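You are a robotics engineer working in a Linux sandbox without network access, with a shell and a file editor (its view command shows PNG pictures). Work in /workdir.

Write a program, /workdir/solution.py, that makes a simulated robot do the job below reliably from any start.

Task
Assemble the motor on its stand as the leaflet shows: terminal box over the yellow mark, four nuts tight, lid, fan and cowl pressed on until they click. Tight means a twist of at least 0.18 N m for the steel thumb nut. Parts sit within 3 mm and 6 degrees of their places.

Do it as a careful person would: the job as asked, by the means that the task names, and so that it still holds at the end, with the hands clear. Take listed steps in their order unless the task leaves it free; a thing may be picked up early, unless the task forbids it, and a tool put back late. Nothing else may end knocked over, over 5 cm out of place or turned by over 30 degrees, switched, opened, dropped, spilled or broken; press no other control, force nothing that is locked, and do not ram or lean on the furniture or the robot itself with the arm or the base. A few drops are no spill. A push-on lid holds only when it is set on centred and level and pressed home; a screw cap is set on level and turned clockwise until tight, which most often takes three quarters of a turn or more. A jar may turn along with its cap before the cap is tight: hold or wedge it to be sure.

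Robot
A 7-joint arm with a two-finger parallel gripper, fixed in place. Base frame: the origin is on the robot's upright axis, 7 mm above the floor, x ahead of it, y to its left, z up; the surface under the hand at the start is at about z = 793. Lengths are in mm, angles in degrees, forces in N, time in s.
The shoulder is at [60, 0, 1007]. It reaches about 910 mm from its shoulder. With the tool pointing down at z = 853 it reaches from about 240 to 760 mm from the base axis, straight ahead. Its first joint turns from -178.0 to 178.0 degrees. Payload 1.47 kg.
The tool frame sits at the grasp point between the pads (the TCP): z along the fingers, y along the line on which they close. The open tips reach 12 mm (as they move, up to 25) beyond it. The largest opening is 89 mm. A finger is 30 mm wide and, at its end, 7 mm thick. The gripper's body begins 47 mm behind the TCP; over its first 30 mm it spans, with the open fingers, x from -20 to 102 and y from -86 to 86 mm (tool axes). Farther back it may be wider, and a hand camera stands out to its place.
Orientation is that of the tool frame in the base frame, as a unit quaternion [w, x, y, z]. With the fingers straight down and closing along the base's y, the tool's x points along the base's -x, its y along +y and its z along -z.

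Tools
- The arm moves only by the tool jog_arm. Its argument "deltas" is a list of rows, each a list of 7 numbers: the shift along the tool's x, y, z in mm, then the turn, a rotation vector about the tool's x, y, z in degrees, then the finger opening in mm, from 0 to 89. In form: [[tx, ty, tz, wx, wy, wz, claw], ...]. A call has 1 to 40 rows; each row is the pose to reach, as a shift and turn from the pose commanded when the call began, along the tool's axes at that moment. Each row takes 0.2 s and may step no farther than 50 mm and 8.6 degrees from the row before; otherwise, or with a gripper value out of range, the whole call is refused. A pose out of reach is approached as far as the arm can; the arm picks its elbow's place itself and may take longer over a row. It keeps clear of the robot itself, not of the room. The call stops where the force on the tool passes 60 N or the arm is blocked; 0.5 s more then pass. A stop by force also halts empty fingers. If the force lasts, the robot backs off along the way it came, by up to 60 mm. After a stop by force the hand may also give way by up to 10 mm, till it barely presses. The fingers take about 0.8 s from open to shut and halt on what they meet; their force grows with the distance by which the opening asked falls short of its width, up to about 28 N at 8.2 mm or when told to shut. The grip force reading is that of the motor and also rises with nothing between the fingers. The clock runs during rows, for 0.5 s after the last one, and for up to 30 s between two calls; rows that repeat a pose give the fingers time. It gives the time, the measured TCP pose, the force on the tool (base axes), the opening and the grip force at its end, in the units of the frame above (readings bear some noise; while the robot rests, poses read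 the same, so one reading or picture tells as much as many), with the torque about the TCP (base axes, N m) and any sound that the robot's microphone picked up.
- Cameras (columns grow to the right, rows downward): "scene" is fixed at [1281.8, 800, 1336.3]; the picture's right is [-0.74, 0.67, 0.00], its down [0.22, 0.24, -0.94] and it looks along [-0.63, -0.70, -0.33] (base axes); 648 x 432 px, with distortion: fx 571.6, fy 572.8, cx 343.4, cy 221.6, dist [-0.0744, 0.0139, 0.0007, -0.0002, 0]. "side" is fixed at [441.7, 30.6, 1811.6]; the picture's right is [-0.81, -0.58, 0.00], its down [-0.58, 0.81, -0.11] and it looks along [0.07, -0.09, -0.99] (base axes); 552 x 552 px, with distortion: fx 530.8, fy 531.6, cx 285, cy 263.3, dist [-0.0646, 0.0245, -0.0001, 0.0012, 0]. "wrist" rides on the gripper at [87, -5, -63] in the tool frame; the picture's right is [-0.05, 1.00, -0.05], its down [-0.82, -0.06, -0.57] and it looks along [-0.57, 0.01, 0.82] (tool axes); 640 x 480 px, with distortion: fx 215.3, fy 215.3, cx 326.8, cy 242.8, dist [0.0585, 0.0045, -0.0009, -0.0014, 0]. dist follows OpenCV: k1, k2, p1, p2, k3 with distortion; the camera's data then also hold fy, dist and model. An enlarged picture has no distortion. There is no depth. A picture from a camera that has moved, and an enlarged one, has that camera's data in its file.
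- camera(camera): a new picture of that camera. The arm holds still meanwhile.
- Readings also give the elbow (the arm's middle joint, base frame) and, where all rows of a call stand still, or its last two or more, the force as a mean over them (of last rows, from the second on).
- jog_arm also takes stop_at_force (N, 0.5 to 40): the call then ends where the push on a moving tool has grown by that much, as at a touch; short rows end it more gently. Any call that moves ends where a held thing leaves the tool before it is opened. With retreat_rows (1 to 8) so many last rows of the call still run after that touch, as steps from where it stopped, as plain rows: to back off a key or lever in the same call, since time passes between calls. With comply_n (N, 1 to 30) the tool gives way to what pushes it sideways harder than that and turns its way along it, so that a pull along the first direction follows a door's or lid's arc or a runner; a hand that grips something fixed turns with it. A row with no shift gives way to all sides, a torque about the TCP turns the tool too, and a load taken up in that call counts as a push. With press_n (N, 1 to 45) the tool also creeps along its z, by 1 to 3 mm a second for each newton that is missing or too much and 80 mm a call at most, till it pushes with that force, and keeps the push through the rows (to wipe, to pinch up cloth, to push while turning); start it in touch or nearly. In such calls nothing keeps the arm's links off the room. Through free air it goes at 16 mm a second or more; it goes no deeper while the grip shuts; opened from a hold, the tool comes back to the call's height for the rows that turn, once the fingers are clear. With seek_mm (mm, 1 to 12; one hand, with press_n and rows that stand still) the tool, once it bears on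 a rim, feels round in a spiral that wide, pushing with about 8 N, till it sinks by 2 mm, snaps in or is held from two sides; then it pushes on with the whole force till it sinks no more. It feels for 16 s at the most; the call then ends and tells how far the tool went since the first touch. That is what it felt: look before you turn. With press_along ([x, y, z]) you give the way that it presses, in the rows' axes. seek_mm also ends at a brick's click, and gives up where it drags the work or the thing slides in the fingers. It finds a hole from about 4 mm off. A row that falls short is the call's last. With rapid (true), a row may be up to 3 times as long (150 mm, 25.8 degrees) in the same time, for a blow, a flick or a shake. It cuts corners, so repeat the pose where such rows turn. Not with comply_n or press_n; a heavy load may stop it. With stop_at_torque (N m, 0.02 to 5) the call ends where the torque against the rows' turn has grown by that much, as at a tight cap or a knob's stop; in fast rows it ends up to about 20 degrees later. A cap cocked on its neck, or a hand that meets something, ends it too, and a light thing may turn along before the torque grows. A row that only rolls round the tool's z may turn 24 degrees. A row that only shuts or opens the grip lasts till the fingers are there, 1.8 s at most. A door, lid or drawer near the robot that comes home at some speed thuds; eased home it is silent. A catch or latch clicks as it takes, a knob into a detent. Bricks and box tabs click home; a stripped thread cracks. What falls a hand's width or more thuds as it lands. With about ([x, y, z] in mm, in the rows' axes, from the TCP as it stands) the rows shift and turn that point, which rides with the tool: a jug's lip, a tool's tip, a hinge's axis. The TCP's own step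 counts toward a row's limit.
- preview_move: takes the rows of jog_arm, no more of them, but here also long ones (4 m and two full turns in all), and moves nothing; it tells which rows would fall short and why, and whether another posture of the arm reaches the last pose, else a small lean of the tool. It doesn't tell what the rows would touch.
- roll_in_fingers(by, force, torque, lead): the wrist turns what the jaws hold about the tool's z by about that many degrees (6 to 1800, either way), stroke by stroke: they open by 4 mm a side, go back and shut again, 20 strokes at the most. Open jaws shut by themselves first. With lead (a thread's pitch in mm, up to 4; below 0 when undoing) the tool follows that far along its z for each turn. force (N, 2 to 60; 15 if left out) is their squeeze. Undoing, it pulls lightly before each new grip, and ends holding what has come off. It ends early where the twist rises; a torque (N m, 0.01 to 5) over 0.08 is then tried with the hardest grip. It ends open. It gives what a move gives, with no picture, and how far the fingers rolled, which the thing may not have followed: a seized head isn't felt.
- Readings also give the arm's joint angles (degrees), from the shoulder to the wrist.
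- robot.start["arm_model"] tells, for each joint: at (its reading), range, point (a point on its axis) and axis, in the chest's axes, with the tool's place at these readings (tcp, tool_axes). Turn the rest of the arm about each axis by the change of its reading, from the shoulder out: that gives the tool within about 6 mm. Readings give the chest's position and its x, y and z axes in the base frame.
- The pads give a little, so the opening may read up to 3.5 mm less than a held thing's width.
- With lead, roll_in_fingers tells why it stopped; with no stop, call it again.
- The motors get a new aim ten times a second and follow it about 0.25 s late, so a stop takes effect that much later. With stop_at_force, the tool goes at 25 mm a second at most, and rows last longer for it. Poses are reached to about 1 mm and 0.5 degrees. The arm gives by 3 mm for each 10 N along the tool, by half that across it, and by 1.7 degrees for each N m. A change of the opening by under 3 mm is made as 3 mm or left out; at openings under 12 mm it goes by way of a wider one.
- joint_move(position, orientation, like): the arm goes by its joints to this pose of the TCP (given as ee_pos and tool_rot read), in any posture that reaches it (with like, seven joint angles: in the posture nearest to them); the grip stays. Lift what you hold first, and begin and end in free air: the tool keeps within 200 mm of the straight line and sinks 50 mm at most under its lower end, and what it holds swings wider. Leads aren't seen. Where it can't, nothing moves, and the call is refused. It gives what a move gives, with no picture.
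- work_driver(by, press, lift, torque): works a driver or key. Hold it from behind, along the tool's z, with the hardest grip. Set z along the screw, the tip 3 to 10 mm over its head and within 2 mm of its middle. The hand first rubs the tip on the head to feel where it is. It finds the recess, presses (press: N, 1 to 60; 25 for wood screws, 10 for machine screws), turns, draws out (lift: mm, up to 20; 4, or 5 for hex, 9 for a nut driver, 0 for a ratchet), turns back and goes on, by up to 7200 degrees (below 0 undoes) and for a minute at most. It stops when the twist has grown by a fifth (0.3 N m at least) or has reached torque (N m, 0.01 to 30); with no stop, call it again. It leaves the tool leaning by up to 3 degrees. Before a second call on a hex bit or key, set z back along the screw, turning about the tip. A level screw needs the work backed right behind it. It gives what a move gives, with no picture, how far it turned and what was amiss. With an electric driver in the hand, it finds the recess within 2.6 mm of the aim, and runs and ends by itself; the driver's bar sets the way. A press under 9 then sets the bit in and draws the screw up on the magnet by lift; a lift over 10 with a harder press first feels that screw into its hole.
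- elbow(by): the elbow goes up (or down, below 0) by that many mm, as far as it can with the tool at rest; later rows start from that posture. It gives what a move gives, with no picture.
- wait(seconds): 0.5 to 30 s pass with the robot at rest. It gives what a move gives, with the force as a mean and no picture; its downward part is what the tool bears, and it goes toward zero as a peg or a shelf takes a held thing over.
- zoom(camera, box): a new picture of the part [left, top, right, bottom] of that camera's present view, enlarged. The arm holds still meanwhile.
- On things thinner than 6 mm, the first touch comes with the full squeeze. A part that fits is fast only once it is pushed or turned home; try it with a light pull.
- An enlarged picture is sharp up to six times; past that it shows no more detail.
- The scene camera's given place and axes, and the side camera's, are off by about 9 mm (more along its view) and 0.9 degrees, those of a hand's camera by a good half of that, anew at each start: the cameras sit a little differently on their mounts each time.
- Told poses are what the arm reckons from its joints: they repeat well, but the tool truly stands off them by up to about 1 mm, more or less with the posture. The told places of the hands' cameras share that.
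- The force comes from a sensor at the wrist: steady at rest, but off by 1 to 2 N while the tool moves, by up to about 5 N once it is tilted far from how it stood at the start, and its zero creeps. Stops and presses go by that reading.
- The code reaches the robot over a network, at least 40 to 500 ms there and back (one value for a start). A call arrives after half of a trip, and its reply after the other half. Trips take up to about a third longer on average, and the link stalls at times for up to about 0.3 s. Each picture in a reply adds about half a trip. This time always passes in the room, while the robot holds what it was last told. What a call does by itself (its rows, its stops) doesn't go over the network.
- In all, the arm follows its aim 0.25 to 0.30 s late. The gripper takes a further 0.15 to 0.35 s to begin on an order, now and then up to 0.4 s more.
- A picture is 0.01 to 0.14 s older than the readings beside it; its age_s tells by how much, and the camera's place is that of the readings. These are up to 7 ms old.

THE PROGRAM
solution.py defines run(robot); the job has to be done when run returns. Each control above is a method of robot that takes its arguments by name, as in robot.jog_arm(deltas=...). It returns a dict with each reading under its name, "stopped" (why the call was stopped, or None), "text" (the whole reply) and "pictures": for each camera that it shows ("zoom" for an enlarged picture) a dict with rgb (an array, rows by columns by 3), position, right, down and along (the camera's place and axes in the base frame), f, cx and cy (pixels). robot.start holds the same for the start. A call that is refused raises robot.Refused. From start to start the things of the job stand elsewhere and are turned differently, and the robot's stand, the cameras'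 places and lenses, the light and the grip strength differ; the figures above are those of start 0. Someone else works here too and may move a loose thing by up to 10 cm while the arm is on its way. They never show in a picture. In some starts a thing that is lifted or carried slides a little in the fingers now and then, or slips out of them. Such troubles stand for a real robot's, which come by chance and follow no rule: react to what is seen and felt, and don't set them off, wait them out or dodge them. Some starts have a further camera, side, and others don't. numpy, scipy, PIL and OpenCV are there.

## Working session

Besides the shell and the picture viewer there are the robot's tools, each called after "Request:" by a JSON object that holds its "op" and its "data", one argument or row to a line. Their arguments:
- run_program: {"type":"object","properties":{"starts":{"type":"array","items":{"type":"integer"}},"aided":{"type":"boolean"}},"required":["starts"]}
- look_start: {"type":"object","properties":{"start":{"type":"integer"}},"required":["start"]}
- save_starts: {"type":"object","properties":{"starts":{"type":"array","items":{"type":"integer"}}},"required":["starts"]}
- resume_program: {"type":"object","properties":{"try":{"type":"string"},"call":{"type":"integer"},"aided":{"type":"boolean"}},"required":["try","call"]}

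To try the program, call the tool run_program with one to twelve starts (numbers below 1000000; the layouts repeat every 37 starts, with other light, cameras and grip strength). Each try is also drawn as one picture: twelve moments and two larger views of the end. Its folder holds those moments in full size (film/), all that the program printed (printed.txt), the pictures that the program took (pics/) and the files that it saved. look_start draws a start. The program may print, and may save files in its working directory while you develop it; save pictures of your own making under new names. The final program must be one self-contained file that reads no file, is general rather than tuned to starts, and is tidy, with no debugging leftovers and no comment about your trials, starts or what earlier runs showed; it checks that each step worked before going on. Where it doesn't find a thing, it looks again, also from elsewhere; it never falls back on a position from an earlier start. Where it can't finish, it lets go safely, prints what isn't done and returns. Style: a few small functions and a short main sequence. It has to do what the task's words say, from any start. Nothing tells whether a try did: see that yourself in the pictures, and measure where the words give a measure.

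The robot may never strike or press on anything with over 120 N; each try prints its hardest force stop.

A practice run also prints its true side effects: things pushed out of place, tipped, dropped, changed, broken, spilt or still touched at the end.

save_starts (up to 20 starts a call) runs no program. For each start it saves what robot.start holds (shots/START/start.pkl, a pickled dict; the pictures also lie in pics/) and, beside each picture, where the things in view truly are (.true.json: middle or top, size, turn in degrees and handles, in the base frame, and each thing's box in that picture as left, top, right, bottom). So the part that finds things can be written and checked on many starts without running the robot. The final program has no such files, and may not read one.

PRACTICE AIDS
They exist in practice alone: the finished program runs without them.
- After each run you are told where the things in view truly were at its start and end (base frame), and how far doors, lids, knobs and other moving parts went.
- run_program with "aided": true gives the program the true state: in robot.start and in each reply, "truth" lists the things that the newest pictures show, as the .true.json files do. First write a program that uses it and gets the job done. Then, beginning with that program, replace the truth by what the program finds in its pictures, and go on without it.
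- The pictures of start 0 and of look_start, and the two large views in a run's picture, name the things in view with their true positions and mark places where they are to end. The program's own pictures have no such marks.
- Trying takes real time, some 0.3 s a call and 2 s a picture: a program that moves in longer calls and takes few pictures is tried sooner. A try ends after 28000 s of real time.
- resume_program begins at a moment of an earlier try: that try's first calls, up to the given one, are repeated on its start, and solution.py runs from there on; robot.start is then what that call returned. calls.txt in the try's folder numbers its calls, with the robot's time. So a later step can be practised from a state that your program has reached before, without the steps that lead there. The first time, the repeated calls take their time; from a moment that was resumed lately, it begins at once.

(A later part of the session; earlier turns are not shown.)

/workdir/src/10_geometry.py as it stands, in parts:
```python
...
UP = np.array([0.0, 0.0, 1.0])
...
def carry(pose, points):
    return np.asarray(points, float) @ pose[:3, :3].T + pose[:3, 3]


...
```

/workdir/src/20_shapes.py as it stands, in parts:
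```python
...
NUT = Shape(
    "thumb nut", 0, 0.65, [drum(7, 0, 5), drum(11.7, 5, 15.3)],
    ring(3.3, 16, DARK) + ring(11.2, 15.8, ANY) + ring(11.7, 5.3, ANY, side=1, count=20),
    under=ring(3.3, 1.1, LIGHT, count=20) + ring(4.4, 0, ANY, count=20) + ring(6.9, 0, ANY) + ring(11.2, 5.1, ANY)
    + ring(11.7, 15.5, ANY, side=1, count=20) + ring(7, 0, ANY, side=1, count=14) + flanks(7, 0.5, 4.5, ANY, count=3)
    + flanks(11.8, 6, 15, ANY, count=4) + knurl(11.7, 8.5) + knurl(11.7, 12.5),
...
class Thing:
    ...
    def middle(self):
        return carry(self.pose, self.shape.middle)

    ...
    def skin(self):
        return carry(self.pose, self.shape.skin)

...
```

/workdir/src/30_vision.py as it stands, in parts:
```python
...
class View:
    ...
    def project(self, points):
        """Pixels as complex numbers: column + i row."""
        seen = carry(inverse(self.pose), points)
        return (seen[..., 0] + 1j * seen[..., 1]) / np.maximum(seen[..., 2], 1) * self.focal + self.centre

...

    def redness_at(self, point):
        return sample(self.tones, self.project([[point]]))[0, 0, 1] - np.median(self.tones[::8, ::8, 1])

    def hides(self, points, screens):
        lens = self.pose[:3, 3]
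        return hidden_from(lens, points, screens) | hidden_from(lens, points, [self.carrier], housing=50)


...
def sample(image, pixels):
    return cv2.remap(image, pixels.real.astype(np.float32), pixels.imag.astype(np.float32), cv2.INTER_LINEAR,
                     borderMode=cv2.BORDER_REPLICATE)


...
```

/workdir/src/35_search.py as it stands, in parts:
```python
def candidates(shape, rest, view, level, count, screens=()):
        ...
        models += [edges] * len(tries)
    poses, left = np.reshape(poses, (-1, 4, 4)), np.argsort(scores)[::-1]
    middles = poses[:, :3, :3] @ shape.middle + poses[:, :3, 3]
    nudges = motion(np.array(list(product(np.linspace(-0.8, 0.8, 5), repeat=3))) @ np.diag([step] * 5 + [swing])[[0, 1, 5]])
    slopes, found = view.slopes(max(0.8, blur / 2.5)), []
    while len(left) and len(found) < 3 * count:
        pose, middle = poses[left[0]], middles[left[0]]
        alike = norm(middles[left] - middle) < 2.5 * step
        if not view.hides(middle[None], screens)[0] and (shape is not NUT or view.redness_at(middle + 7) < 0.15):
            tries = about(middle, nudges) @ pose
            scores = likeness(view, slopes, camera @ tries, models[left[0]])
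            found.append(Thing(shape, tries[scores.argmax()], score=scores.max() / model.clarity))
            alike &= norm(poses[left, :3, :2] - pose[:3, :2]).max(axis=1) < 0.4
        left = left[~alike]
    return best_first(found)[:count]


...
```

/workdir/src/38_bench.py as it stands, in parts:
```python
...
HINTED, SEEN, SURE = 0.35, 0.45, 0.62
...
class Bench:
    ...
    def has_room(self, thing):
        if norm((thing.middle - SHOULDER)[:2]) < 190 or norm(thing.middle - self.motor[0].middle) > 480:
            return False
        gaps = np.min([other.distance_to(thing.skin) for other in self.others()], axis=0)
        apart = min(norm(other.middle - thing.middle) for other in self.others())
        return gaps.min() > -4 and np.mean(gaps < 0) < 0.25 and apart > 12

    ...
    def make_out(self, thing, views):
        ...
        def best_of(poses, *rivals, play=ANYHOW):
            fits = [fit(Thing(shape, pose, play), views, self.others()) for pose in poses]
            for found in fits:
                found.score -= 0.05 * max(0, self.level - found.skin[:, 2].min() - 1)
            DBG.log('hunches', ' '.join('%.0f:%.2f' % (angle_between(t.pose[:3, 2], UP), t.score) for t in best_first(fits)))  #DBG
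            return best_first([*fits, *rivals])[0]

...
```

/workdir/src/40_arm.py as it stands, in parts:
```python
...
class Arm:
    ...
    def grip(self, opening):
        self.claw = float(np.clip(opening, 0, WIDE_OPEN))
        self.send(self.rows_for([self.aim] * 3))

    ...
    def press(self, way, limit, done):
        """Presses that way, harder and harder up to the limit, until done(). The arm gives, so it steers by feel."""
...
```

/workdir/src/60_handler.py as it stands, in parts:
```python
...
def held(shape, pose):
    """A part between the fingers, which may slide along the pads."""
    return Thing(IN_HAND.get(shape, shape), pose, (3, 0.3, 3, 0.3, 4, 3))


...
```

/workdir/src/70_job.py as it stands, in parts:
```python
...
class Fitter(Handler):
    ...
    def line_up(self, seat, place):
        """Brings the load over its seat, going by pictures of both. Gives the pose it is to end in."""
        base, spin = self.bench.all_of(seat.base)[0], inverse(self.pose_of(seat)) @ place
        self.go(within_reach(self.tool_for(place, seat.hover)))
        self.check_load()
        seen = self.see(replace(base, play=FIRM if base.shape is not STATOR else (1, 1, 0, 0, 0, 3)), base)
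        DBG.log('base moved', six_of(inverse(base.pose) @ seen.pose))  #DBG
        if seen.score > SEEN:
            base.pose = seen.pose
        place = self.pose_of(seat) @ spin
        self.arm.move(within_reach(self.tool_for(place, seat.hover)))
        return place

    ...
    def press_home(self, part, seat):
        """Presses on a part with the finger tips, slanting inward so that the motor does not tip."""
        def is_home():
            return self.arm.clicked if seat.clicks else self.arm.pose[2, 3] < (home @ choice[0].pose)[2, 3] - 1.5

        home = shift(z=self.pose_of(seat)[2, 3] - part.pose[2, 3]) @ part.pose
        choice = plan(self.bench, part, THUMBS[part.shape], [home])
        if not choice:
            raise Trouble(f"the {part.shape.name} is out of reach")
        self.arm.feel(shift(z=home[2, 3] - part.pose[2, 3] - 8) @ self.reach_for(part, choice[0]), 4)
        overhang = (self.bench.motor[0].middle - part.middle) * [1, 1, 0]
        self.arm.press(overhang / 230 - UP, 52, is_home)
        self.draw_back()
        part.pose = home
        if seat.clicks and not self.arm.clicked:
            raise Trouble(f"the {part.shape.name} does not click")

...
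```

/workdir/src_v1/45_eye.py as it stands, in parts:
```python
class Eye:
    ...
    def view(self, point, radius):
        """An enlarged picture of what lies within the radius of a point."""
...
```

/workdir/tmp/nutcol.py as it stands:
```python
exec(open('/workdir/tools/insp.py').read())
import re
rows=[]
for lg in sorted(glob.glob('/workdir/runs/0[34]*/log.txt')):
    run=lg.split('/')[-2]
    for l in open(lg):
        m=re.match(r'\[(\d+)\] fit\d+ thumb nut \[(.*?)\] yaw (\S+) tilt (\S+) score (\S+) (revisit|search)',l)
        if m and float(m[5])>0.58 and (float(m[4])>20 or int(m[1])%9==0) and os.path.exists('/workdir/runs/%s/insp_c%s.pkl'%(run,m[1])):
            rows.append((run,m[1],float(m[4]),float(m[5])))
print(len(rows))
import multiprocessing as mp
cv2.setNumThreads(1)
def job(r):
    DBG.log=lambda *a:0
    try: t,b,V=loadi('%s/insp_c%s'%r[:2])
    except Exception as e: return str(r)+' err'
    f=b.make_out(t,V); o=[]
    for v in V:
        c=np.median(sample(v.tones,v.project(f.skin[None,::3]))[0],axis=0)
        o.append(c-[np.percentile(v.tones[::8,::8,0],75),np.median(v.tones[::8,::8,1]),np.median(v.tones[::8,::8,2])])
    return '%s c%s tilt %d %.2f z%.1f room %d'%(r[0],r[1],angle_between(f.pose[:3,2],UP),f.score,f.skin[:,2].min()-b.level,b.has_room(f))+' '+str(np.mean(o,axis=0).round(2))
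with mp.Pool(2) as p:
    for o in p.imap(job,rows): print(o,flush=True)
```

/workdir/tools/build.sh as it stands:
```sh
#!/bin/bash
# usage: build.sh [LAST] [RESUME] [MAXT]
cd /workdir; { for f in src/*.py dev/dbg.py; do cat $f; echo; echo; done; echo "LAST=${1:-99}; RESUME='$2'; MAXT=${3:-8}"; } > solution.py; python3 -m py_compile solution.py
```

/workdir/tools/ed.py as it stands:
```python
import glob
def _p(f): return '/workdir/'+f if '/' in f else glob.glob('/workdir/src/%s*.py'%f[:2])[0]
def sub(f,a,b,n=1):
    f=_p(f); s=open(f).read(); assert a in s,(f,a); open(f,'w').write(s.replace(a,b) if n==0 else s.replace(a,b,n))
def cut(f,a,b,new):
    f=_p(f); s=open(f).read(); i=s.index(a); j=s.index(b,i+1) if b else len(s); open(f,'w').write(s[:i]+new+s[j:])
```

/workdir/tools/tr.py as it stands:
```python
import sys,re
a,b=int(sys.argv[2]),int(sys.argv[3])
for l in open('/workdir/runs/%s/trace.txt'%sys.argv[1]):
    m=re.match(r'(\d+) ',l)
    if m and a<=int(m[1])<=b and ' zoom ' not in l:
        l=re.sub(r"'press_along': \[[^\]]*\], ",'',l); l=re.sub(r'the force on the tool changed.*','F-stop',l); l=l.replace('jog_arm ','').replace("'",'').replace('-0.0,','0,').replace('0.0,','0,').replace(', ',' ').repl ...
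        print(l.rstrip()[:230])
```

```bash
cd /workdir && cat > tmp/e.py <<'E'
exec(open('/workdir/tools/ed.py').read())
cut('30','    def redness_at','    def hides','''    def shows_steel_at(self, points):
        """Whether the picture is neither dark nor red there."""
        usual = np.percentile(self.tones[::8, ::8], 75, axis=(0, 1))
        light, red, _ = sample(self.tones, self.project([points]))[0].mean(axis=0) - usual
        return light > -0.85 and red < 0.06

''')
sub('35','''        if not view.hides(middle[None], screens)[0] and (shape is not NUT or view.redness_at(middle + 7) < 0.15):''',
'''        if not view.hides(middle[None], screens)[0] and (shape is not NUT or view.shows_steel_at(carry(pose, NUT.skin))):''')
sub('38','''                found.score -= 0.05 * max(0, self.level - found.skin[:, 2].min() - 1)
''','''                found.score -= 0.05 * max(0, self.level - found.skin[:, 2].min() - 1)
                found.score -= 0.3 * (shape is NUT and not self.has_room(found))
''')
sub('60','(3, 0.3, 3, 0.3, 4, 3)','(3, 0.3, 3, 0.3, 4, 0.3)')
sub('70','''        if seen.score > SEEN:
            base.pose''','''        if seen.score > SURE:
            base.pose''')
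sub('70','''        self.arm.press(overhang / 230 - UP, 52, is_home)
''','''        self.arm.press(overhang / 230 - UP, 52, is_home)
        self.arm.grip(1.6 * choice[0].opening)
''')
E
python3 tmp/e.py; tools/build.sh 99 "" 12; cat tools/lib.py; cat tools/det2.py
```

```text
import glob,json,sys,os
_src=''
for f in sorted(glob.glob('/workdir/src/*.py'))+['/workdir/dev/dbg.py']:
    exec(compile(open(f).read(),f,'exec'),globals())
sys.path.insert(0,'/workdir/tools')
from truth import truth,start
from mont import mont
def loadpic(p):
    d=json.load(open(p[:-4]+'.json')); d=dict(d); d['rgb']=cv2.imread(p)[...,::-1].copy(); return d
DBG.out='/workdir/tmp'
exec(open('/workdir/tools/sv.py').read())
DBG.quiet=1
import multiprocessing as mp
cv2.setNumThreads(1)
INV={v:k for k,v in NAMES.items()}; INV[LEAFLET]='leaflet'; INV[HOLDER]='holder'
def err(t,T):
    mid=carry(t.pose,t.shape.middle+([0,-16.8,0] if t.shape is STATOR else [0,154,0] if t.shape is LEAFLET else np.zeros(3)))
    return min([norm((mid-o['centre'])[:2]) for o in T if o['name']==INV[t.shape]] or [-1])
def job(s):
    d=load(s); b=Bench(Thing(STAND,d['S'])); out='%2d '%s; t0=time.time(); T=d['T']+d['truth']+d['last']
    for sh in KIT:
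        for rests in (rests_of(sh)[:1],rests_of(sh)[1:]):
            if b.missing(sh): b.find(sh,rests,d['SV'])
        if sh is ROTOR and not b.missing(sh): b.loose[-1]=right_way_round(b.loose[-1],d['SV'],b.others(b.loose[-1]))
        mine=[t for t in b.loose if t.shape is sh]; fp=max([t.score for t in DBG.found if b.has_room(t)]+[0])
        out+='%s %d/%d e%.0f%s|'%(sh.name.split()[-1][:3],100*min([t.score for t in mine] or [0]),100*fp,max([err(t,T) for t in mine] or [0]),' MISS' if b.missing(sh) else '')
    pickle.dump([(t.shape.name,t.pose) for t in b.others()],open('/workdir/tmp/bench%d.pkl'%s,'wb'))
    return out+'%.0fs'%(time.time()-t0)
if __name__=='__main__':
    for o in mp.Pool(2).imap(job,[int(a) for a in sys.argv[1:]] or sorted(SV)): print(o,flush=True)
```

```bash
cd /workdir && timeout 570 python3 tmp/nutcol.py | cut -c1-75
```

```text
34
041_start9 c358 tilt 177 0.80 z-0.4 room 1 [-0.14 -0.   -0.  ]
042_start9 c9 tilt 177 0.77 z-0.1 room 1 [-0.21 -0.   -0.  ]
042_start9 c117 tilt 0 0.88 z-0.2 room 1 [-0.2  0.  -0. ]
043_start9 c9 tilt 0 1.11 z-0.2 room 1 [-0.2  -0.   -0.01]
044_start29 c431 tilt 179 0.78 z1.0 room 1 [-0.18  0.    0.  ]
044_start29 c448 tilt 89 0.81 z-0.0 room 1 [-0.23  0.   -0.  ]
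044_start29 c468 tilt 0 0.86 z0.7 room 1 [-0.21  0.   -0.  ]
044_start29 c525 tilt 88 0.81 z1.2 room 1 [-0.21  0.   -0.  ]
044_start29 c533 tilt 93 0.82 z-0.1 room 1 [-0.23  0.   -0.  ]
044_start29 c572 tilt 89 0.79 z0.1 room 1 [-0.22  0.   -0.  ]
044_start29 c592 tilt 179 0.45 z21.3 room 0 [ 0.09  0.01 -0.04]
044_start29 c601 tilt 0 0.43 z2.0 room 0 [ 0.09  0.01 -0.04]
044_start29 c620 tilt 172 0.42 z23.0 room 0 [ 0.12  0.01 -0.04]
044_start29 c637 tilt 9 0.35 z1.3 room 0 [ 0.05  0.01 -0.04]
044_start29 c664 tilt 171 0.45 z7.8 room 0 [ 0.09  0.01 -0.04]
045_start22 c513 tilt 0 0.94 z0.6 room 1 [-0.21 -0.01  0.01]
045_start27 c432 tilt 0 0.96 z0.5 room 1 [-0.22 -0.01  0.  ]
045_start7 c468 tilt 0 0.81 z0.5 room 1 [-0.28 -0.    0.  ]
045_start7 c531 tilt 0 0.87 z0.3 room 1 [-0.32 -0.    0.  ]
046_start15 c315 tilt 0 0.89 z0.5 room 1 [-0.43 -0.   -0.  ]
046_start15 c620 tilt 96 0.63 z-0.8 room 1 [-1.31  0.02 -0.03]
046_start15 c637 tilt 85 0.51 z3.0 room 1 [-1.18  0.02 -0.02]
046_start15 c734 tilt 50 0.50 z-0.5 room 1 [-1.01 -0.02  0.12]
046_start15 c754 tilt 167 0.29 z-1.2 room 1 [-1.23  0.01 -0.01]
046_start15 c760 tilt 81 0.58 z-1.0 room 1 [-1.36  0.03 -0.03]
046_start15 c771 tilt 49 0.34 z8.0 room 1 [-0.45  0.   -0.  ]
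046_start15 c782 tilt 96 0.63 z-0.5 room 1 [-1.34  0.03 -0.03]
046_start15 c853 tilt 0 0.53 z74.1 room 1 [-0.8  -0.    0.01]
046_start15 c859 tilt 171 0.33 z80.6 room 0 [-1.01 -0.    0.01]
046_start15 c943 tilt 164 0.47 z25.6 room 0 [-0.15  0.01 -0.02]
046_start15 c970 tilt 46 0.21 z-2.2 room 1 [-0.24  0.01 -0.03]
046_start23 c522 tilt 0 0.87 z0.6 room 1 [-0.26 -0.    0.01]
046_start24 c459 tilt 0 0.93 z0.9 room 1 [-0.44 -0.   -0.01]
046_start34 c315 tilt 0 1.14 z0.3 room 1 [-0.12 -0.   -0.01]
```

```bash
cd /workdir && timeout 570 python3 tools/det2.py | sed 's/lea.*|nut/nut/' | tr '\n' ';'
```

```text
 3 nut 91/60 e1|67s; 6 nut 100/60 e2|96s; 7 nut 90/50 e2|65s; 8 nut 87/28 e1|66s;14 nut 103/47 e1|67s;16 nut 83/54 e3|62s;17 nut 103/53 e1|61s;21 nut 120/44 e1|70s;22 nut 93/68 e2|65s;25 nut 98/31 e1|66s;27 nut 87/43 e2|64s;29 nut 109/52 e2|98s;30 nut 88/51 e1|65s;31 nut 109/41 e3|101s;32 nut 87/47 e2|66s;
```

Request:
{"op": "run_program", "data": {
  "starts": [53,66,57,73,44,38,42,49,37,39,41,43]
}}

```text
start 53: the program ran to its end; ended at 1824 s after 797 calls; force stops 0; side effects: none; picture: runs/047_start53/film.png
truly, at the start (base frame, mm): ball bearing middle [327.0, 422.0, 796.0], turned 97.0 degrees; ball bearing middle [536.0, 424.0, 796.0], turned -84.0 degrees; stator middle [447.0, 511.0, 832.0], turned 84.0 degrees; rotor middle [606.0, 375.0, 810.0], turned 105.0 degrees; end shield middle [406.0, 113.0, 801.0], turned -71.0 degrees; terminal board middle [500.0, 146.0, 802.0], turned 131.0 degrees; steel thumb nut middle [337.0, 200.0, 800.0], turned 105.0 degrees; steel thumb nut middle [257.0, 218.0, 800.0], turned -28.0 degrees; steel thumb nut middle [454.0, 383.0, 800.0], turned -178.0 degrees; steel thumb nut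 middle [352.0, 349.0, 800.0], turned 23.0 degrees; terminal box lid middle [324.0, 258.0, 805.0], turned 132.0 degrees; cooling fan middle [282.0, 69.0, 804.0], turned -23.0 degrees; fan cowl middle [552.0, 33.0, 811.0], turned 175.0 degrees; motor stand middle [457.0, 269.0, 864.0], turned -96.0 degrees
truly, at the end (base frame, mm): ball bearing middle [456.0, 269.0, 912.0], turned 74.0 degrees; ball bearing middle [457.0, 269.0, 847.0], turned -135.0 degrees; stator middle [439.0, 271.0, 880.0], turned -96.0 degrees; rotor middle [457.0, 269.0, 883.0], turned -164.0 degrees; end shield middle [456.0, 269.0, 922.0], turned -6.0 degrees; terminal board middle [404.0, 274.0, 896.0], turned 85.0 degrees; steel thumb nut middle [497.0, 302.0, 934.0], turned -60.0 degrees; steel thumb nut middle [416.0, 237.0, 934.0], turned 84.0 degrees; steel thumb nut middle [489.0, 229.0, 934.0], turned -86.0 degrees; steel thumb nut middle [424.0, 310.0, 934.0], turned 129.0 degrees; terminal box lid middle [403.0, 274.0, 899.0], turned -96.0 degrees; cooling fan middle [457.0, 269.0, 947.0], turned 8.0 degrees; fan cowl middle [456.0, 269.0, 946.0], turned 167.0 degrees; motor stand middle [456.0, 269.0, 864.0], turned -96.0 degrees; leaflet middle [762.0, 266.0, 924.0], turned -92.0 degrees
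TROUBLE step 6 call 197: a part slipped out of the fingers <install put_on fetch stand_rotor_up put_on fetch move_aside set_down go follow send>
TROUBLE step 6 call 235: a part slipped out of the fingers <install put_on insert line_up go follow send>
steps 16 sim 1824 real 3179

start 66: the program ran to its end; ended at 2101 s after 1024 calls; force stops 0; side effects: none; picture: runs/047_start66/film.png
truly, at the start (base frame, mm): ball bearing middle [447.0, 301.0, 806.0], turned 20.0 degrees; ball bearing middle [432.0, 607.0, 806.0], turned -21.0 degrees; stator middle [567.0, 546.0, 841.0], turned 5.0 degrees; rotor middle [625.0, 192.0, 850.0], turned -134.0 degrees; end shield middle [509.0, 82.0, 811.0], turned 162.0 degrees; terminal board middle [678.0, 402.0, 812.0], turned -15.0 degrees; steel thumb nut middle [473.0, 435.0, 809.0], turned -15.0 degrees; steel thumb nut middle [782.0, 396.0, 809.0], turned -162.0 degrees; steel thumb nut middle [640.0, 434.0, 809.0], turned -2.0 degrees; steel thumb nut middle [518.0, 404.0, 809.0], turned 1.0 degrees; terminal box lid middle [728.0, 190.0, 814.0], turned -157.0 degrees; cooling fan middle [395.0, 146.0, 813.0], turned -130.0 degrees; fan cowl middle [686.0, 66.0, 821.0], turned -119.0 degrees; motor stand middle [620.0, 267.0, 873.0], turned -66.0 degrees
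truly, at the end (base frame, mm): ball bearing middle [618.0, 267.0, 857.0], turned -5.0 degrees; ball bearing middle [617.0, 267.0, 922.0], turned -72.0 degrees; stator middle [602.0, 260.0, 889.0], turned -66.0 degrees; rotor middle [618.0, 267.0, 892.0], turned -168.0 degrees; end shield middle [618.0, 267.0, 932.0], turned -156.0 degrees; terminal board middle [569.0, 245.0, 906.0], turned -65.0 degrees; steel thumb nut middle [599.0, 218.0, 943.0], turned 100.0 degrees; steel thumb nut middle [666.0, 248.0, 943.0], turned -21.0 degrees; steel thumb nut middle [636.0, 315.0, 943.0], turned 57.0 degrees; steel thumb nut middle [569.0, 284.0, 943.0], turned -171.0 degrees; terminal box lid middle [569.0, 245.0, 908.0], turned -66.0 degrees; cooling fan middle [618.0, 267.0, 957.0], turned -127.0 degrees; fan cowl middle [618.0, 267.0, 955.0], turned -88.0 degrees; motor stand middle [618.0, 266.0, 873.0], turned -65.0 degrees; leaflet middle [893.0, 230.0, 934.0], turned -99.0 degrees
TROUBLE step 10 call 413: a part slipped out of the fingers <run_nut_on fetch pick_up feel send>
TROUBLE step 10 call 459: the nut is not between the fingers <run_nut_on screw take_hold>
steps 16 sim 2100 real 3760

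start 57: the program ran to its end; ended at 1637 s after 720 calls; force stops 0; side effects: none; picture: runs/047_start57/film.png
truly, at the start (base frame, mm): ball bearing middle [233.0, 359.0, 803.0], turned 63.0 degrees; ball bearing middle [567.0, 390.0, 803.0], turned 78.0 degrees; stator middle [502.0, 682.0, 838.0], turned -147.0 degrees; rotor middle [348.0, 579.0, 817.0], turned 101.0 degrees; end shield middle [424.0, 276.0, 808.0], turned 144.0 degrees; terminal board middle [216.0, 649.0, 809.0], turned -45.0 degrees; steel thumb nut middle [393.0, 630.0, 806.0], turned 68.0 degrees; steel thumb nut middle [255.0, 501.0, 806.0], turned 117.0 degrees; steel thumb nut middle [316.0, 688.0, 806.0], turned 67.0 degrees; steel thumb nut middle [284.0, 313.0, 806.0], turned -97.0 degrees; terminal box lid middle [299.0, 379.0, 811.0], turned -18.0 degrees; cooling fan middle [312.0, 195.0, 810.0], turned -101.0 degrees; fan cowl middle [564.0, 215.0, 818.0], turned 45.0 degrees
truly, at the end (base frame, mm): ball bearing middle [469.0, 482.0, 854.0], turned 53.0 degrees; ball bearing middle [469.0, 482.0, 919.0], turned 106.0 degrees; stator middle [461.0, 467.0, 886.0], turned -28.0 degrees; rotor middle [469.0, 482.0, 889.0], turned 85.0 degrees; end shield middle [469.0, 482.0, 929.0], turned 152.0 degrees; terminal board middle [444.0, 436.0, 903.0], turned -28.0 degrees; steel thumb nut middle [419.0, 467.0, 940.0], turned -144.0 degrees; steel thumb nut middle [454.0, 532.0, 940.0], turned -128.0 degrees; steel thumb nut middle [518.0, 497.0, 940.0], turned 81.0 degrees; steel thumb nut middle [484.0, 432.0, 940.0], turned 47.0 degrees; terminal box lid middle [444.0, 435.0, 905.0], turned -28.0 degrees; cooling fan middle [469.0, 482.0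, 954.0], turned -73.0 degrees; fan cowl middle [469.0, 482.0, 952.0], turned 88.0 degrees; motor stand middle [469.0, 482.0, 870.0], turned -28.0 degrees; leaflet middle [731.0, 453.0, 931.0], turned -84.0 degrees
steps 16 sim 1637 real 3015

start 73: the program ran to its end; ended at 1713 s after 760 calls; force stops 0; side effects: none; picture: runs/047_start73/film.png
truly, at the start (base frame, mm): ball bearing middle [536.0, -114.0, 800.0], turned 138.0 degrees; ball bearing middle [836.0, -94.0, 800.0], turned 27.0 degrees; stator middle [799.0, -27.0, 835.0], turned -83.0 degrees; rotor middle [749.0, -218.0, 814.0], turned 95.0 degrees; end shield middle [434.0, -182.0, 805.0], turned -138.0 degrees; terminal board middle [706.0, 56.0, 806.0], turned -44.0 degrees; steel thumb nut middle [493.0, -105.0, 803.0], turned 36.0 degrees; steel thumb nut middle [489.0, -262.0, 803.0], turned -169.0 degrees; steel thumb nut middle [751.0, 73.0, 803.0], turned -177.0 degrees; steel thumb nut middle [740.0, 157.0, 803.0], turned -124.0 degrees; terminal box lid middle [581.0, 44.0, 808.0], turned 99.0 degrees; cooling fan middle [385.0, -84.0, 807.0], turned 151.0 degrees; fan cowl middle [562.0, -220.0, 815.0], turned 74.0 degrees
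truly, at the end (base frame, mm): ball bearing middle [675.0, -118.0, 916.0], turned 171.0 degrees; ball bearing middle [675.0, -118.0, 851.0], turned 77.0 degrees; stator middle [666.0, -104.0, 883.0], turned -149.0 degrees; rotor middle [674.0, -118.0, 886.0], turned 171.0 degrees; end shield middle [675.0, -118.0, 926.0], turned -58.0 degrees; terminal board middle [648.0, -73.0, 900.0], turned -149.0 degrees; steel thumb nut middle [624.0, -106.0, 937.0], turned -180.0 degrees; steel thumb nut middle [663.0, -169.0, 937.0], turned -33.0 degrees; steel thumb nut middle [725.0, -129.0, 937.0], turned -136.0 degrees; steel thumb nut middle [686.0, -67.0, 937.0], turned 0.0 degrees; terminal box lid middle [647.0, -73.0, 902.0], turned -148.0 degrees; cooling fan middle [674.0, -118.0, 951.0], turned 152.0 degrees; fan cowl middle [675.0, -118.0, 949.0], turned 125.0 degrees; motor stand middle [675.0, -118.0, 867.0], turned -148.0 degrees; leaflet middle [882.0, -388.0, 928.0], turned -148.0 degrees
steps 16 sim 1713 real 3072

start 44: the program ran to its end; ended at 1937 s after 821 calls; force stops 0; side effects: none; picture: runs/047_start44/film.png
truly, at the start (base frame, mm): ball bearing middle [473.0, 442.0, 808.0], turned -91.0 degrees; ball bearing middle [410.0, 371.0, 808.0], turned -29.0 degrees; stator middle [658.0, 504.0, 844.0], turned -47.0 degrees; rotor middle [418.0, 89.0, 822.0], turned -12.0 degrees; end shield middle [549.0, 159.0, 813.0], turned 79.0 degrees; terminal board middle [438.0, 287.0, 814.0], turned -6.0 degrees; steel thumb nut middle [731.0, 179.0, 812.0], turned -100.0 degrees; steel thumb nut middle [499.0, 594.0, 812.0], turned -166.0 degrees; steel thumb nut middle [440.0, 222.0, 812.0], turned 47.0 degrees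; steel thumb nut middle [762.0, 299.0, 812.0], turned 170.0 degrees; terminal box lid middle [510.0, 516.0, 817.0], turned 176.0 degrees; cooling fan middle [356.0, 113.0, 816.0], turned 61.0 degrees; fan cowl middle [667.0, 50.0, 823.0], turned -89.0 degrees; motor stand middle [618.0, 333.0, 876.0], turned -117.0 degrees
truly, at the end (base frame, mm): ball bearing middle [618.0, 333.0, 859.0], turned -82.0 degrees; ball bearing middle [618.0, 333.0, 924.0], turned -62.0 degrees; stator middle [603.0, 340.0, 892.0], turned -117.0 degrees; rotor middle [618.0, 333.0, 895.0], turned 168.0 degrees; end shield middle [618.0, 333.0, 934.0], turned 153.0 degrees; terminal board middle [571.0, 357.0, 908.0], turned -117.0 degrees; steel thumb nut middle [602.0, 383.0, 946.0], turned 58.0 degrees; steel thumb nut middle [667.0, 349.0, 946.0], turned -174.0 degrees; steel thumb nut middle [568.0, 317.0, 946.0], turned -177.0 degrees; steel thumb nut middle [633.0, 284.0, 946.0], turned -121.0 degrees; terminal box lid middle [571.0, 357.0, 911.0], turned -117.0 degrees; cooling fan middle [618.0, 333.0, 959.0], turned 54.0 degrees; fan cowl middle [618.0, 333.0, 958.0], turned -29.0 degrees; motor stand middle [618.0, 333.0, 876.0], turned -117.0 degrees; leaflet middle [919.0, 189.0, 936.0], turned -114.0 degrees; lid middle [994.0, 474.0, 1014.0], turned -101.0 degrees
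TROUBLE step 3 call 66: the stator has been moved <install put_on fetch move_aside pick_up take reach_for>
steps 16 sim 1936 real 3477

start 38: the program ran to its end; ended at 1734 s after 773 calls; force stops 0; side effects: none; picture: runs/047_start38/film.png
truly, at the start (base frame, mm): ball bearing middle [148.0, 557.0, 814.0], turned 162.0 degrees; ball bearing middle [353.0, 646.0, 814.0], turned 175.0 degrees; stator middle [18.0, 518.0, 849.0], turned -151.0 degrees; rotor middle [305.0, 595.0, 827.0], turned 101.0 degrees; end shield middle [378.0, 331.0, 819.0], turned -106.0 degrees; terminal board middle [22.0, 625.0, 820.0], turned 120.0 degrees; steel thumb nut middle [152.0, 418.0, 817.0], turned -91.0 degrees; steel thumb nut middle [153.0, 481.0, 817.0], turned 64.0 degrees; steel thumb nut middle [375.0, 489.0, 817.0], turned 17.0 degrees; steel thumb nut middle [268.0, 379.0, 817.0], turned -157.0 degrees; terminal box lid middle [149.0, 294.0, 822.0], turned 160.0 degrees; cooling fan middle [-103.0, 474.0, 821.0], turned -95.0 degrees; fan cowl middle [483.0, 511.0, 829.0], turned 80.0 degrees; motor stand middle [267.0, 489.0, 881.0], turned -3.0 degrees; leaflet middle [356.0, 768.0, 942.0], turned -7.0 degrees; lid middle [63.0, 850.0, 1019.0], turned -10.0 degrees
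truly, at the end (base frame, mm): ball bearing middle [267.0, 489.0, 865.0], turned 173.0 degrees; ball bearing middle [267.0, 489.0, 930.0], turned 17.0 degrees; stator middle [266.0, 473.0, 897.0], turned -3.0 degrees; rotor middle [267.0, 490.0, 900.0], turned -120.0 degrees; end shield middle [267.0, 489.0, 940.0], turned -93.0 degrees; terminal board middle [264.0, 437.0, 914.0], turned 177.0 degrees; steel thumb nut middle [232.0, 527.0, 951.0], turned -7.0 degrees; steel thumb nut middle [305.0, 524.0, 951.0], turned 139.0 degrees; steel thumb nut middle [301.0, 450.0, 951.0], turned 173.0 degrees; steel thumb nut middle [228.0, 454.0, 951.0], turned 105.0 degrees; terminal box lid middle [264.0, 437.0, 916.0], turned -2.0 degrees; cooling fan middle [-103.0, 474.0, 821.0], turned -95.0 degrees; fan cowl middle [483.0, 511.0, 829.0], turned 80.0 degrees
TROUBLE step 14 call 644: the arm did not get through <install find locate revisit inspect look go follow>
TROUBLE step 14 call 647: the arm did not get through <install find locate search inspect look go follow>
TROUBLE step 14 call 679: the arm did not get through <install find locate revisit inspect look go follow>
TROUBLE step 14 call 682: the arm did not get through <install find locate search inspect look go follow>
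TROUBLE step 14 call 692: the arm did not get through <install find locate search survey look go follow>
TROUBLE step 14 call 722: the arm did not get through <install find locate revisit inspect look go follow>
TROUBLE step 14 call 725: the arm did not get through <install find locate search inspect look go follow>
TROUBLE step 14 call 757: the arm did not get through <install find locate revisit inspect look go follow>
TROUBLE step 14 call 760: the arm did not get through <install find locate search inspect look go follow>
TROUBLE step 14 call 770: the arm did not get through <install find locate search survey look go follow>
Stopped because the arm did not get through. Not done: cooling fan, fan cowl
steps 14 sim 1733 real 2955

start 42: the program ran to its end; ended at 1914 s after 923 calls; force stops 0; side effects: none; picture: runs/047_start42/film.png
truly, at the start (base frame, mm): ball bearing middle [645.0, 211.0, 807.0], turned -170.0 degrees; ball bearing middle [295.0, 240.0, 807.0], turned 95.0 degrees; stator middle [287.0, 446.0, 842.0], turned 127.0 degrees; rotor middle [467.0, 457.0, 821.0], turned -146.0 degrees; end shield middle [528.0, 24.0, 812.0], turned -76.0 degrees; terminal board middle [371.0, 386.0, 813.0], turned 83.0 degrees; steel thumb nut middle [299.0, 188.0, 810.0], turned -11.0 degrees; steel thumb nut middle [295.0, 326.0, 810.0], turned 73.0 degrees; steel thumb nut middle [524.0, 353.0, 810.0], turned -162.0 degrees; steel thumb nut middle [447.0, 110.0, 810.0], turned 166.0 degrees; terminal box lid middle [244.0, 209.0, 815.0], turned -117.0 degrees; cooling fan middle [438.0, -53.0, 814.0], turned 137.0 degrees; fan cowl middle [686.0, 119.0, 822.0], turned 18.0 degrees; motor stand middle [438.0, 267.0, 874.0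], turned -71.0 degrees; lid middle [620.0, 627.0, 1012.0], turned -53.0 degrees; dusting brush middle [374.0, 655.0, 811.0], turned -136.0 degrees
truly, at the end (base frame, mm): ball bearing middle [438.0, 266.0, 858.0], turned -145.0 degrees; ball bearing middle [438.0, 266.0, 923.0], turned 109.0 degrees; stator middle [422.0, 261.0, 890.0], turned -71.0 degrees; rotor middle [438.0, 267.0, 893.0], turned 29.0 degrees; end shield middle [439.0, 267.0, 933.0], turned -71.0 degrees; terminal board middle [388.0, 249.0, 907.0], turned 110.0 degrees; steel thumb nut middle [391.0, 289.0, 944.0], turned 108.0 degrees; steel thumb nut middle [461.0, 313.0, 944.0], turned -168.0 degrees; steel thumb nut middle [485.0, 244.0, 944.0], turned -13.0 degrees; steel thumb nut middle [416.0, 219.0, 944.0], turned -50.0 degrees; terminal box lid middle [388.0, 249.0, 909.0], turned -71.0 degrees; cooling fan middle [438.0, 267.0, 958.0], turned -176.0 degrees; fan cowl middle [439.0, 267.0, 956.0], turned 24.0 degrees; motor stand middle [438.0, 266.0, 874.0], turned -71.0 degrees; leaflet middle [740.0, 384.0, 935.0], turned -58.0 degrees; lid middle [620.0, 627.0, 1012.0], turned -53.0 degrees
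steps 16 sim 1913 real 3663

start 49: the program ran to its end; ended at 1683 s after 731 calls; force stops 0; side effects: none; picture: runs/047_start49/film.png
truly, at the start (base frame, mm): ball bearing middle [87.0, 513.0, 798.0], turned -35.0 degrees; ball bearing middle [310.0, 622.0, 798.0], turned 146.0 degrees; stator middle [271.0, 557.0, 834.0], turned 30.0 degrees; rotor middle [449.0, 478.0, 812.0], turned 73.0 degrees; end shield middle [385.0, 228.0, 803.0], turned 111.0 degrees; terminal board middle [187.0, 395.0, 805.0], turned -98.0 degrees; steel thumb nut middle [405.0, 148.0, 802.0], turned 82.0 degrees; steel thumb nut middle [483.0, 246.0, 802.0], turned -25.0 degrees; steel thumb nut middle [195.0, 518.0, 802.0], turned -147.0 degrees; steel thumb nut middle [52.0, 596.0, 802.0], turned 37.0 degrees; terminal box lid middle [319.0, 162.0, 807.0], turned -168.0 degrees; cooling fan middle [130.0, 407.0, 806.0], turned 2.0 degrees; fan cowl middle [246.0, 327.0, 814.0], turned 59.0 degrees; motor stand middle [343.0, 426.0, 866.0], turned -53.0 degrees; leaflet middle [629.0, 582.0, 927.0], turned -54.0 degrees
truly, at the end (base frame, mm): ball bearing middle [343.0, 428.0, 849.0], turned -86.0 degrees; ball bearing middle [343.0, 428.0, 914.0], turned 125.0 degrees; stator middle [330.0, 418.0, 882.0], turned -54.0 degrees; rotor middle [343.0, 428.0, 885.0], turned 43.0 degrees; end shield middle [344.0, 428.0, 924.0], turned 127.0 degrees; terminal board middle [301.0, 398.0, 899.0], turned 126.0 degrees; steel thumb nut middle [292.0, 436.0, 936.0], turned -103.0 degrees; steel thumb nut middle [336.0, 377.0, 936.0], turned 144.0 degrees; steel thumb nut middle [351.0, 480.0, 936.0], turned -41.0 degrees; steel thumb nut middle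 [395.0, 421.0, 936.0], turned 121.0 degrees; terminal box lid middle [301.0, 397.0, 901.0], turned -54.0 degrees; cooling fan middle [343.0, 428.0, 950.0], turned -24.0 degrees; fan cowl middle [344.0, 428.0, 948.0], turned 93.0 degrees; motor stand middle [344.0, 428.0, 866.0], turned -53.0 degrees; leaflet middle [629.0, 582.0, 927.0], turned -54.0 degrees; lid middle [465.0, 837.0, 1004.0], turned -56.0 degrees
steps 16 sim 1683 real 3084

start 37: the program ran to its end; ended at 1683 s after 733 calls; force stops 0; side effects: none; picture: runs/047_start37/film.png
truly, at the start (base frame, mm): ball bearing middle [627.0, -271.0, 797.0], turned -115.0 degrees; ball bearing middle [553.0, -34.0, 797.0], turned 117.0 degrees; stator middle [811.0, -61.0, 833.0], turned 94.0 degrees; rotor middle [589.0, -277.0, 811.0], turned -165.0 degrees; end shield middle [391.0, -208.0, 802.0], turned 42.0 degrees; terminal board middle [370.0, -29.0, 804.0], turned -113.0 degrees; steel thumb nut middle [629.0, 29.0, 801.0], turned -12.0 degrees; steel thumb nut middle [746.0, 35.0, 801.0], turned 55.0 degrees; steel thumb nut middle [341.0, -110.0, 801.0], turned -83.0 degrees; steel thumb nut middle [423.0, -15.0, 801.0], turned -152.0 degrees; terminal box lid middle [423.0, -105.0, 806.0], turned -68.0 degrees; cooling fan middle [529.0, 72.0, 805.0], turned 98.0 degrees; fan cowl middle [471.0, -353.0, 813.0], turned 94.0 degrees
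truly, at the end (base frame, mm): ball bearing middle [590.0, -154.0, 913.0], turned -114.0 degrees; ball bearing middle [590.0, -154.0, 848.0], turned 132.0 degrees; stator middle [590.0, -138.0, 881.0], turned -179.0 degrees; rotor middle [590.0, -154.0, 884.0], turned 155.0 degrees; end shield middle [590.0, -154.0, 923.0], turned 91.0 degrees; terminal board middle [590.0, -102.0, 898.0], turned -178.0 degrees; steel thumb nut middle [626.0, -117.0, 935.0], turned 125.0 degrees; steel thumb nut middle [553.0, -192.0, 935.0], turned 147.0 degrees; steel thumb nut middle [552.0, -118.0, 935.0], turned 73.0 degrees; steel thumb nut middle [627.0, -191.0, 935.0], turned -50.0 degrees; terminal box lid middle [589.0, -102.0, 900.0], turned -179.0 degrees; cooling fan middle [590.0, -154.0, 949.0], turned 76.0 degrees; fan cowl middle [590.0, -154.0, 947.0], turned 118.0 degrees; motor stand middle [590.0, -154.0, 865.0], turned -179.0 degrees; leaflet middle [737.0, -370.0, 926.0], turned -144.0 degrees
steps 16 sim 1682 real 3007

start 39: the program ran to its end; ended at 1939 s after 764 calls; force stops 1, the hardest at 60 N; side effects: none; picture: runs/047_start39/film.png
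truly, at the start (base frame, mm): ball bearing middle [338.0, 193.0, 797.0], turned 137.0 degrees; ball bearing middle [311.0, 130.0, 797.0], turned 157.0 degrees; stator middle [198.0, 493.0, 833.0], turned 8.0 degrees; rotor middle [478.0, 459.0, 812.0], turned -151.0 degrees; end shield middle [452.0, 186.0, 802.0], turned 56.0 degrees; terminal board middle [468.0, 41.0, 804.0], turned -177.0 degrees; steel thumb nut middle [331.0, 450.0, 801.0], turned 1.0 degrees; steel thumb nut middle [83.0, 505.0, 801.0], turned -135.0 degrees; steel thumb nut middle [250.0, 235.0, 801.0], turned -71.0 degrees; steel thumb nut middle [268.0, 348.0, 801.0], turned -103.0 degrees; terminal box lid middle [251.0, 407.0, 806.0], turned -74.0 degrees; cooling fan middle [636.0, 280.0, 805.0], turned -135.0 degrees; fan cowl middle [397.0, 101.0, 813.0], turned 150.0 degrees; dusting brush middle [276.0, 666.0, 801.0], turned -84.0 degrees; motor stand middle [408.0, 349.0, 865.0], turned -58.0 degrees
truly, at the end (base frame, mm): ball bearing middle [408.0, 350.0, 848.0], turned 121.0 degrees; ball bearing middle [408.0, 350.0, 913.0], turned -156.0 degrees; stator middle [394.0, 341.0, 881.0], turned -59.0 degrees; rotor middle [408.0, 350.0, 884.0], turned -88.0 degrees; end shield middle [408.0, 350.0, 923.0], turned 32.0 degrees; terminal board middle [363.0, 322.0, 898.0], turned 121.0 degrees; steel thumb nut middle [357.0, 361.0, 935.0], turned 93.0 degrees; steel thumb nut middle [459.0, 337.0, 935.0], turned -71.0 degrees; steel thumb nut middle [396.0, 298.0, 935.0], turned 56.0 degrees; steel thumb nut middle [420.0, 400.0, 935.0], turned 22.0 degrees; terminal box lid middle [363.0, 322.0, 900.0], turned -58.0 degrees; cooling fan middle [408.0, 350.0, 949.0],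 turned -118.0 degrees; fan cowl middle [408.0, 350.0, 947.0], turned 160.0 degrees; motor stand middle [408.0, 349.0, 865.0], turned -58.0 degrees; leaflet middle [599.0, 544.0, 926.0], turned -42.0 degrees
TROUBLE step 2 call 46: the fingers missed the ball bearing <install put_on fetch move_aside pick_up take>
TROUBLE step 2 call 62: a part slipped out of the fingers <install put_on fetch move_aside pick_up feel send>
TROUBLE step 5 call 154: the terminal box lid has been moved <install put_on fetch pick_up take reach_for>
steps 16 sim 1938 real 3280

start 41: the program ran to its end; ended at 1671 s after 768 calls; force stops 0; side effects: none; picture: runs/047_start41/film.png
truly, at the start (base frame, mm): ball bearing middle [282.0, -337.0, 808.0], turned 124.0 degrees; ball bearing middle [570.0, -409.0, 808.0], turned 40.0 degrees; stator middle [485.0, -474.0, 843.0], turned -34.0 degrees; rotor middle [330.0, -599.0, 822.0], turned 89.0 degrees; end shield middle [157.0, -319.0, 813.0], turned -93.0 degrees; terminal board middle [354.0, -346.0, 814.0], turned -61.0 degrees; steel thumb nut middle [550.0, -301.0, 811.0], turned 2.0 degrees; steel thumb nut middle [26.0, -337.0, 811.0], turned 38.0 degrees; steel thumb nut middle [418.0, -347.0, 811.0], turned 109.0 degrees; steel thumb nut middle [356.0, -301.0, 811.0], turned -152.0 degrees; terminal box lid middle [560.0, -491.0, 816.0], turned 38.0 degrees; cooling fan middle [60.0, -283.0, 815.0], turned 92.0 degrees; fan cowl middle [70.0, -617.0, 823.0], turned 114.0 degrees; motor stand middle [340.0, -473.0, 875.0], turned 175.0 degrees
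truly, at the end (base frame, mm): ball bearing middle [341.0, -473.0, 924.0], turned 173.0 degrees; ball bearing middle [341.0, -473.0, 859.0], turned -56.0 degrees; stator middle [342.0, -457.0, 891.0], turned 174.0 degrees; rotor middle [341.0, -473.0, 894.0], turned 136.0 degrees; end shield middle [340.0, -474.0, 934.0], turned -95.0 degrees; terminal board middle [346.0, -421.0, 908.0], turned -6.0 degrees; steel thumb nut middle [374.0, -513.0, 945.0], turned 107.0 degrees; steel thumb nut middle [307.0, -433.0, 945.0], turned -147.0 degrees; steel thumb nut middle [301.0, -507.0, 945.0], turned -138.0 degrees; steel thumb nut middle [380.0, -439.0, 945.0], turned -6.0 degrees; terminal box lid middle [346.0, -421.0, 911.0], turned 174.0 degrees; cooling fan middle [341.0, -473.0, 959.0], turned 130.0 degrees; fan cowl middle [340.0, -474.0, 957.0], turned 131.0 degrees; motor stand middle [340.0, -473.0, 875.0], turned 175.0 degrees; leaflet middle [261.0, -807.0, 936.0], turned 168.0 degrees; lid middle [588.0, -797.0, 1013.0], turned -151.0 degrees
TROUBLE step 8 call 294: a part slipped out of the fingers <install put_on insert line_up go follow send>
steps 16 sim 1671 real 3012

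start 43: the program ran to its end; ended at 1957 s after 801 calls; force stops 0; side effects: none; picture: runs/047_start43/film.png
truly, at the start (base frame, mm): ball bearing middle [388.0, 284.0, 811.0], turned -36.0 degrees; ball bearing middle [698.0, 295.0, 811.0], turned 101.0 degrees; stator middle [656.0, 466.0, 846.0], turned -178.0 degrees; rotor middle [683.0, 120.0, 825.0], turned -147.0 degrees; end shield middle [461.0, 61.0, 816.0], turned 140.0 degrees; terminal board middle [438.0, 383.0, 817.0], turned -130.0 degrees; steel thumb nut middle [504.0, 432.0, 814.0], turned 121.0 degrees; steel thumb nut middle [723.0, 234.0, 814.0], turned -149.0 degrees; steel thumb nut middle [378.0, 403.0, 814.0], turned -161.0 degrees; steel thumb nut middle [395.0, 218.0, 814.0], turned -143.0 degrees; terminal box lid middle [510.0, 511.0, 819.0], turned -160.0 degrees; cooling fan middle [296.0, 102.0, 818.0], turned 166.0 degrees; fan cowl middle [615.0, 51.0, 826.0], turned -103.0 degrees; motor stand middle [574.0, 321.0, 878.0], turned -121.0 degrees
truly, at the end (base frame, mm): ball bearing middle [574.0, 321.0, 927.0], turned -17.0 degrees; ball bearing middle [574.0, 321.0, 862.0], turned 135.0 degrees; stator middle [559.0, 330.0, 894.0], turned -121.0 degrees; rotor middle [574.0, 321.0, 897.0], turned -152.0 degrees; end shield middle [574.0, 321.0, 937.0], turned 149.0 degrees; terminal board middle [529.0, 348.0, 911.0], turned 59.0 degrees; steel thumb nut middle [562.0, 372.0, 948.0], turned -136.0 degrees; steel thumb nut middle [523.0, 309.0, 948.0], turned -14.0 degrees; steel thumb nut middle [625.0, 334.0, 948.0], turned -31.0 degrees; steel thumb nut middle [586.0, 271.0, 948.0], turned -25.0 degrees; terminal box lid middle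 [528.0, 348.0, 913.0], turned -121.0 degrees; cooling fan middle [574.0, 321.0, 962.0], turned -175.0 degrees; fan cowl middle [574.0, 321.0, 960.0], turned -44.0 degrees; motor stand middle [574.0, 321.0, 878.0], turned -121.0 degrees; leaflet middle [872.0, 186.0, 939.0], turned -103.0 degrees
TROUBLE step 2 call 49: a part slipped out of the fingers <install put_on insert line_up go follow send>
TROUBLE step 2 call 67: the fingers missed the ball bearing <install put_on fetch pick_up take>
TROUBLE step 5 call 183: a part slipped out of the fingers <install put_on fetch pick_up feel send>
TROUBLE step 6 call 246: a part slipped out of the fingers <install put_on fetch stand_rotor_up put_on insert line_up go follow send>
steps 16 sim 1957 real 3253
```

```bash
cd /workdir && python3 tools/tr.py 047_start38 636 650 | cut -c1-200; grep -h "out of reach, app" runs/047*/trace.txt | sed 's/.*-> //' | sed 's/F \[.*\] o / /' | cut -c1-250
```

```text
636 {n: 2 d: [0.4 0.1 -0.1 0.1 0 0 31.7]} -> 1460.6 [300.2 450.9 1024.9] F [1.2 -0.5 -0.4] [0.09 0.19 0.03] o 31.5 0.0 [56 6 7 100 -1 74 -64] {}
637 {force: 7 n: 24 d: [0 0 47.9 0.1 0 0 31.7]} -> 1466.1 [300.2 451.2 977.3] F [1.1 -0.5 -0.3] [0.08 0.17 0.03] o 31.2 0.1 [55 8 7 106 -1 67 -64] {}
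638 {n: 3 d: [0 0 0 0 0 0 0.0]} -> 1468.0 [300.2 451.1 977.3] F [1.05 -0.58 -0.1] [0.27 -0.22 0.13] o 23.6 27.9 [55 8 7 106 -1 67 -64] {}
639 {n: 1 d: [0 0 0 0 0 6.0 0.0]} -> 1468.9 [300.2 451.2 977.3] F [0.3 -2.0 0.9] [0.1 0.2 0.49] o 23.6 27.9 [56 8 7 106 -1 67 -59] {}
640 {n: 3 d: [0 0 0 0 0 0 31.6]} -> 1470.5 [300.2 451.2 977.2] F [1.07 -0.75 -0.39] [0.11 0.16 0.03] o 31.5 0.1 [56 8 7 106 -1 67 -59] {}
641 {n: 5 d: [0 0 -55.0 0 0 0 31.6]} -> 1472.2 [300.3 450.9 1032.5] F [0.6 -0.1 -0.5] [0.03 0.11 0.03] o 31.5 0.1 [55 6 7 98 -1 76 -59] {}
642 {n: 14 d: [188.9 -338.9 -8.4 -1.2 10.3 12.1 89.0]} -> 1476.7 [-88.0 437.4 1041.8] F [-0.02 -0.04 0.29] [0.03 0.08 0.04] o 88.7 0.1 [75 -14 30 120 9 62 -7] {}
644 {n: 8 d: [0.8 -60.2 66.5 -20.9 -7.1 -1.9 89.0]} -> 1479.8 [-117.7 434.1 975.6] F [0.8 -0.8 -0.2] [0.13 0.13 0.07] o 88.7 0.0 [137 -4 -19 122 -15 59 16] {out of reach approached as far as the arm c
645 joint_move {position: [111.82692750728172 461.25197681593625 1177.3425785814707] orientation: [-0.11609879603943445 0.7323370630140149 0.6584289912579495 0.12913078318216614] like: [83.58905415341
646 {n: 5 d: [0 0 -55.0 0 0 0 89.0]} -> 1483.4 [110.2 442.2 1229.4] F [0.5 -0.3 -0.2] [0.05 0.09 0.06] o 88.7 0.1 [81 -17 2 98 1 79 -1] {}
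647 {n: 17 d: [-124.0 -256.5 223.1 -15.1 -11.7 -27.9 89.0]} -> 1488.2 [-107.1 431.9 976.2] F [0.3 0.1 -0.6] [0.01 0.05 0.04] o 88.7 0.0 [173 -5 -53 120 -24 64 26] {out of reach approached as far as th
648 joint_move {position: [111.82692750728172 461.25197681593625 1177.3425785814707] orientation: [-0.11609879603943445 0.7323370630140149 0.6584289912579495 0.12913078318216614] like: [83.58905415341
649 {n: 5 d: [0 0 -55.0 0 0 0 89.0]} -> 1492.5 [110.1 442.4 1229.5] F [0.4 -0.4 -0.4] [0.08 0.07 0.05] o 88.7 0.0 [80 -17 2 98 1 79 -2] {}
650 {n: 10 d: [-0.3 84.3 118.7 -24.8 -14.8 12.6 89.0]} -> 1495.2 [198.0 473.8 1117.1] F [0.69 -0.53 0.13] [0.05 0.06 0.05] o 88.7 0.0 [73 0 11 95 -22 84 20] {}
1479.8 [-117.7, 434.1, 975.6]  88.7 0.0 [137, -4, -19, 122, -15, 59, 16] {'out of reach, approached as far as the arm can': "row 5 (row 5: the arm would meet the robot's body; short by 15.0 mm and 6.0 degrees)"}
1488.2 [-107.1, 431.9, 976.2]  88.7 0.0 [173, -5, -53, 120, -24, 64, 26] {'out of reach, approached as far as the arm can': "row 14 (row 14: the arm would meet the robot's body; short by 11.0 mm and 1.0 degrees)"}
1547.0 [-118.6, 433.0, 976.2]  88.7 0.0 [130, -4, -13, 122, -14, 58, 15] {'out of reach, approached as far as the arm can': "row 5 (row 5: the arm would meet the robot's body; short by 15.0 mm and 6.0 degrees)"}
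1555.0 [-96.0, 432.9, 975.7]  88.7 0.2 [134, -4, -16, 122, -21, 61, 24] {'out of reach, approached as far as the arm can': "row 14 (row 14: the arm would meet the robot's body; short by 22.0 mm and 3.0 degrees)"}
1576.8 [36.5, 450.1, 1052.2]  88.7 0.1 [106, -4, 9, 117, -46, 81, 61] {'out of reach, approached as far as the arm can': "row 15 (row 15: the arm would meet the robot's body; short by 7.0 mm and 2.0 degrees)"}
1630.0 [-112.7, 434.1, 975.9]  88.7 0.0 [112, -5, 3, 123, -10, 57, 11] {'out of reach, approached as far as the arm can': "row 4 (row 4: the arm would meet the robot's body; short by 6.0 mm and 2.0 degrees)"}
1639.5 [-106.9, 431.5, 977.8]  88.7 0.0 [174, -5, -53, 120, -25, 64, 27] {'out of reach, approached as far as the arm can': "row 14 (row 14: the arm would meet the robot's body; short by 11.0 mm and 1.0 degrees)"}
1699.5 [-119.1, 433.3, 975.9]  88.7 0.0 [140, -4, -22, 121, -15, 59, 16] {'out of reach, approached as far as the arm can': "row 5 (row 5: the arm would meet the robot's body; short by 15.0 mm and 6.0 degrees)"}
1707.5 [-95.8, 431.0, 974.7]  88.7 0.1 [134, -4, -16, 122, -21, 62, 24] {'out of reach, approached as far as the arm can': "row 14 (row 14: the arm would meet the robot's body; short by 22.0 mm and 3.0 degrees)"}
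1728.9 [37.3, 450.0, 1052.1]  88.7 0.1 [105, -4, 9, 117, -46, 81, 60] {'out of reach, approached as far as the arm can': "row 15 (row 15: the arm would meet the robot's body; short by 8.0 mm and 2.0 degrees)"}
```

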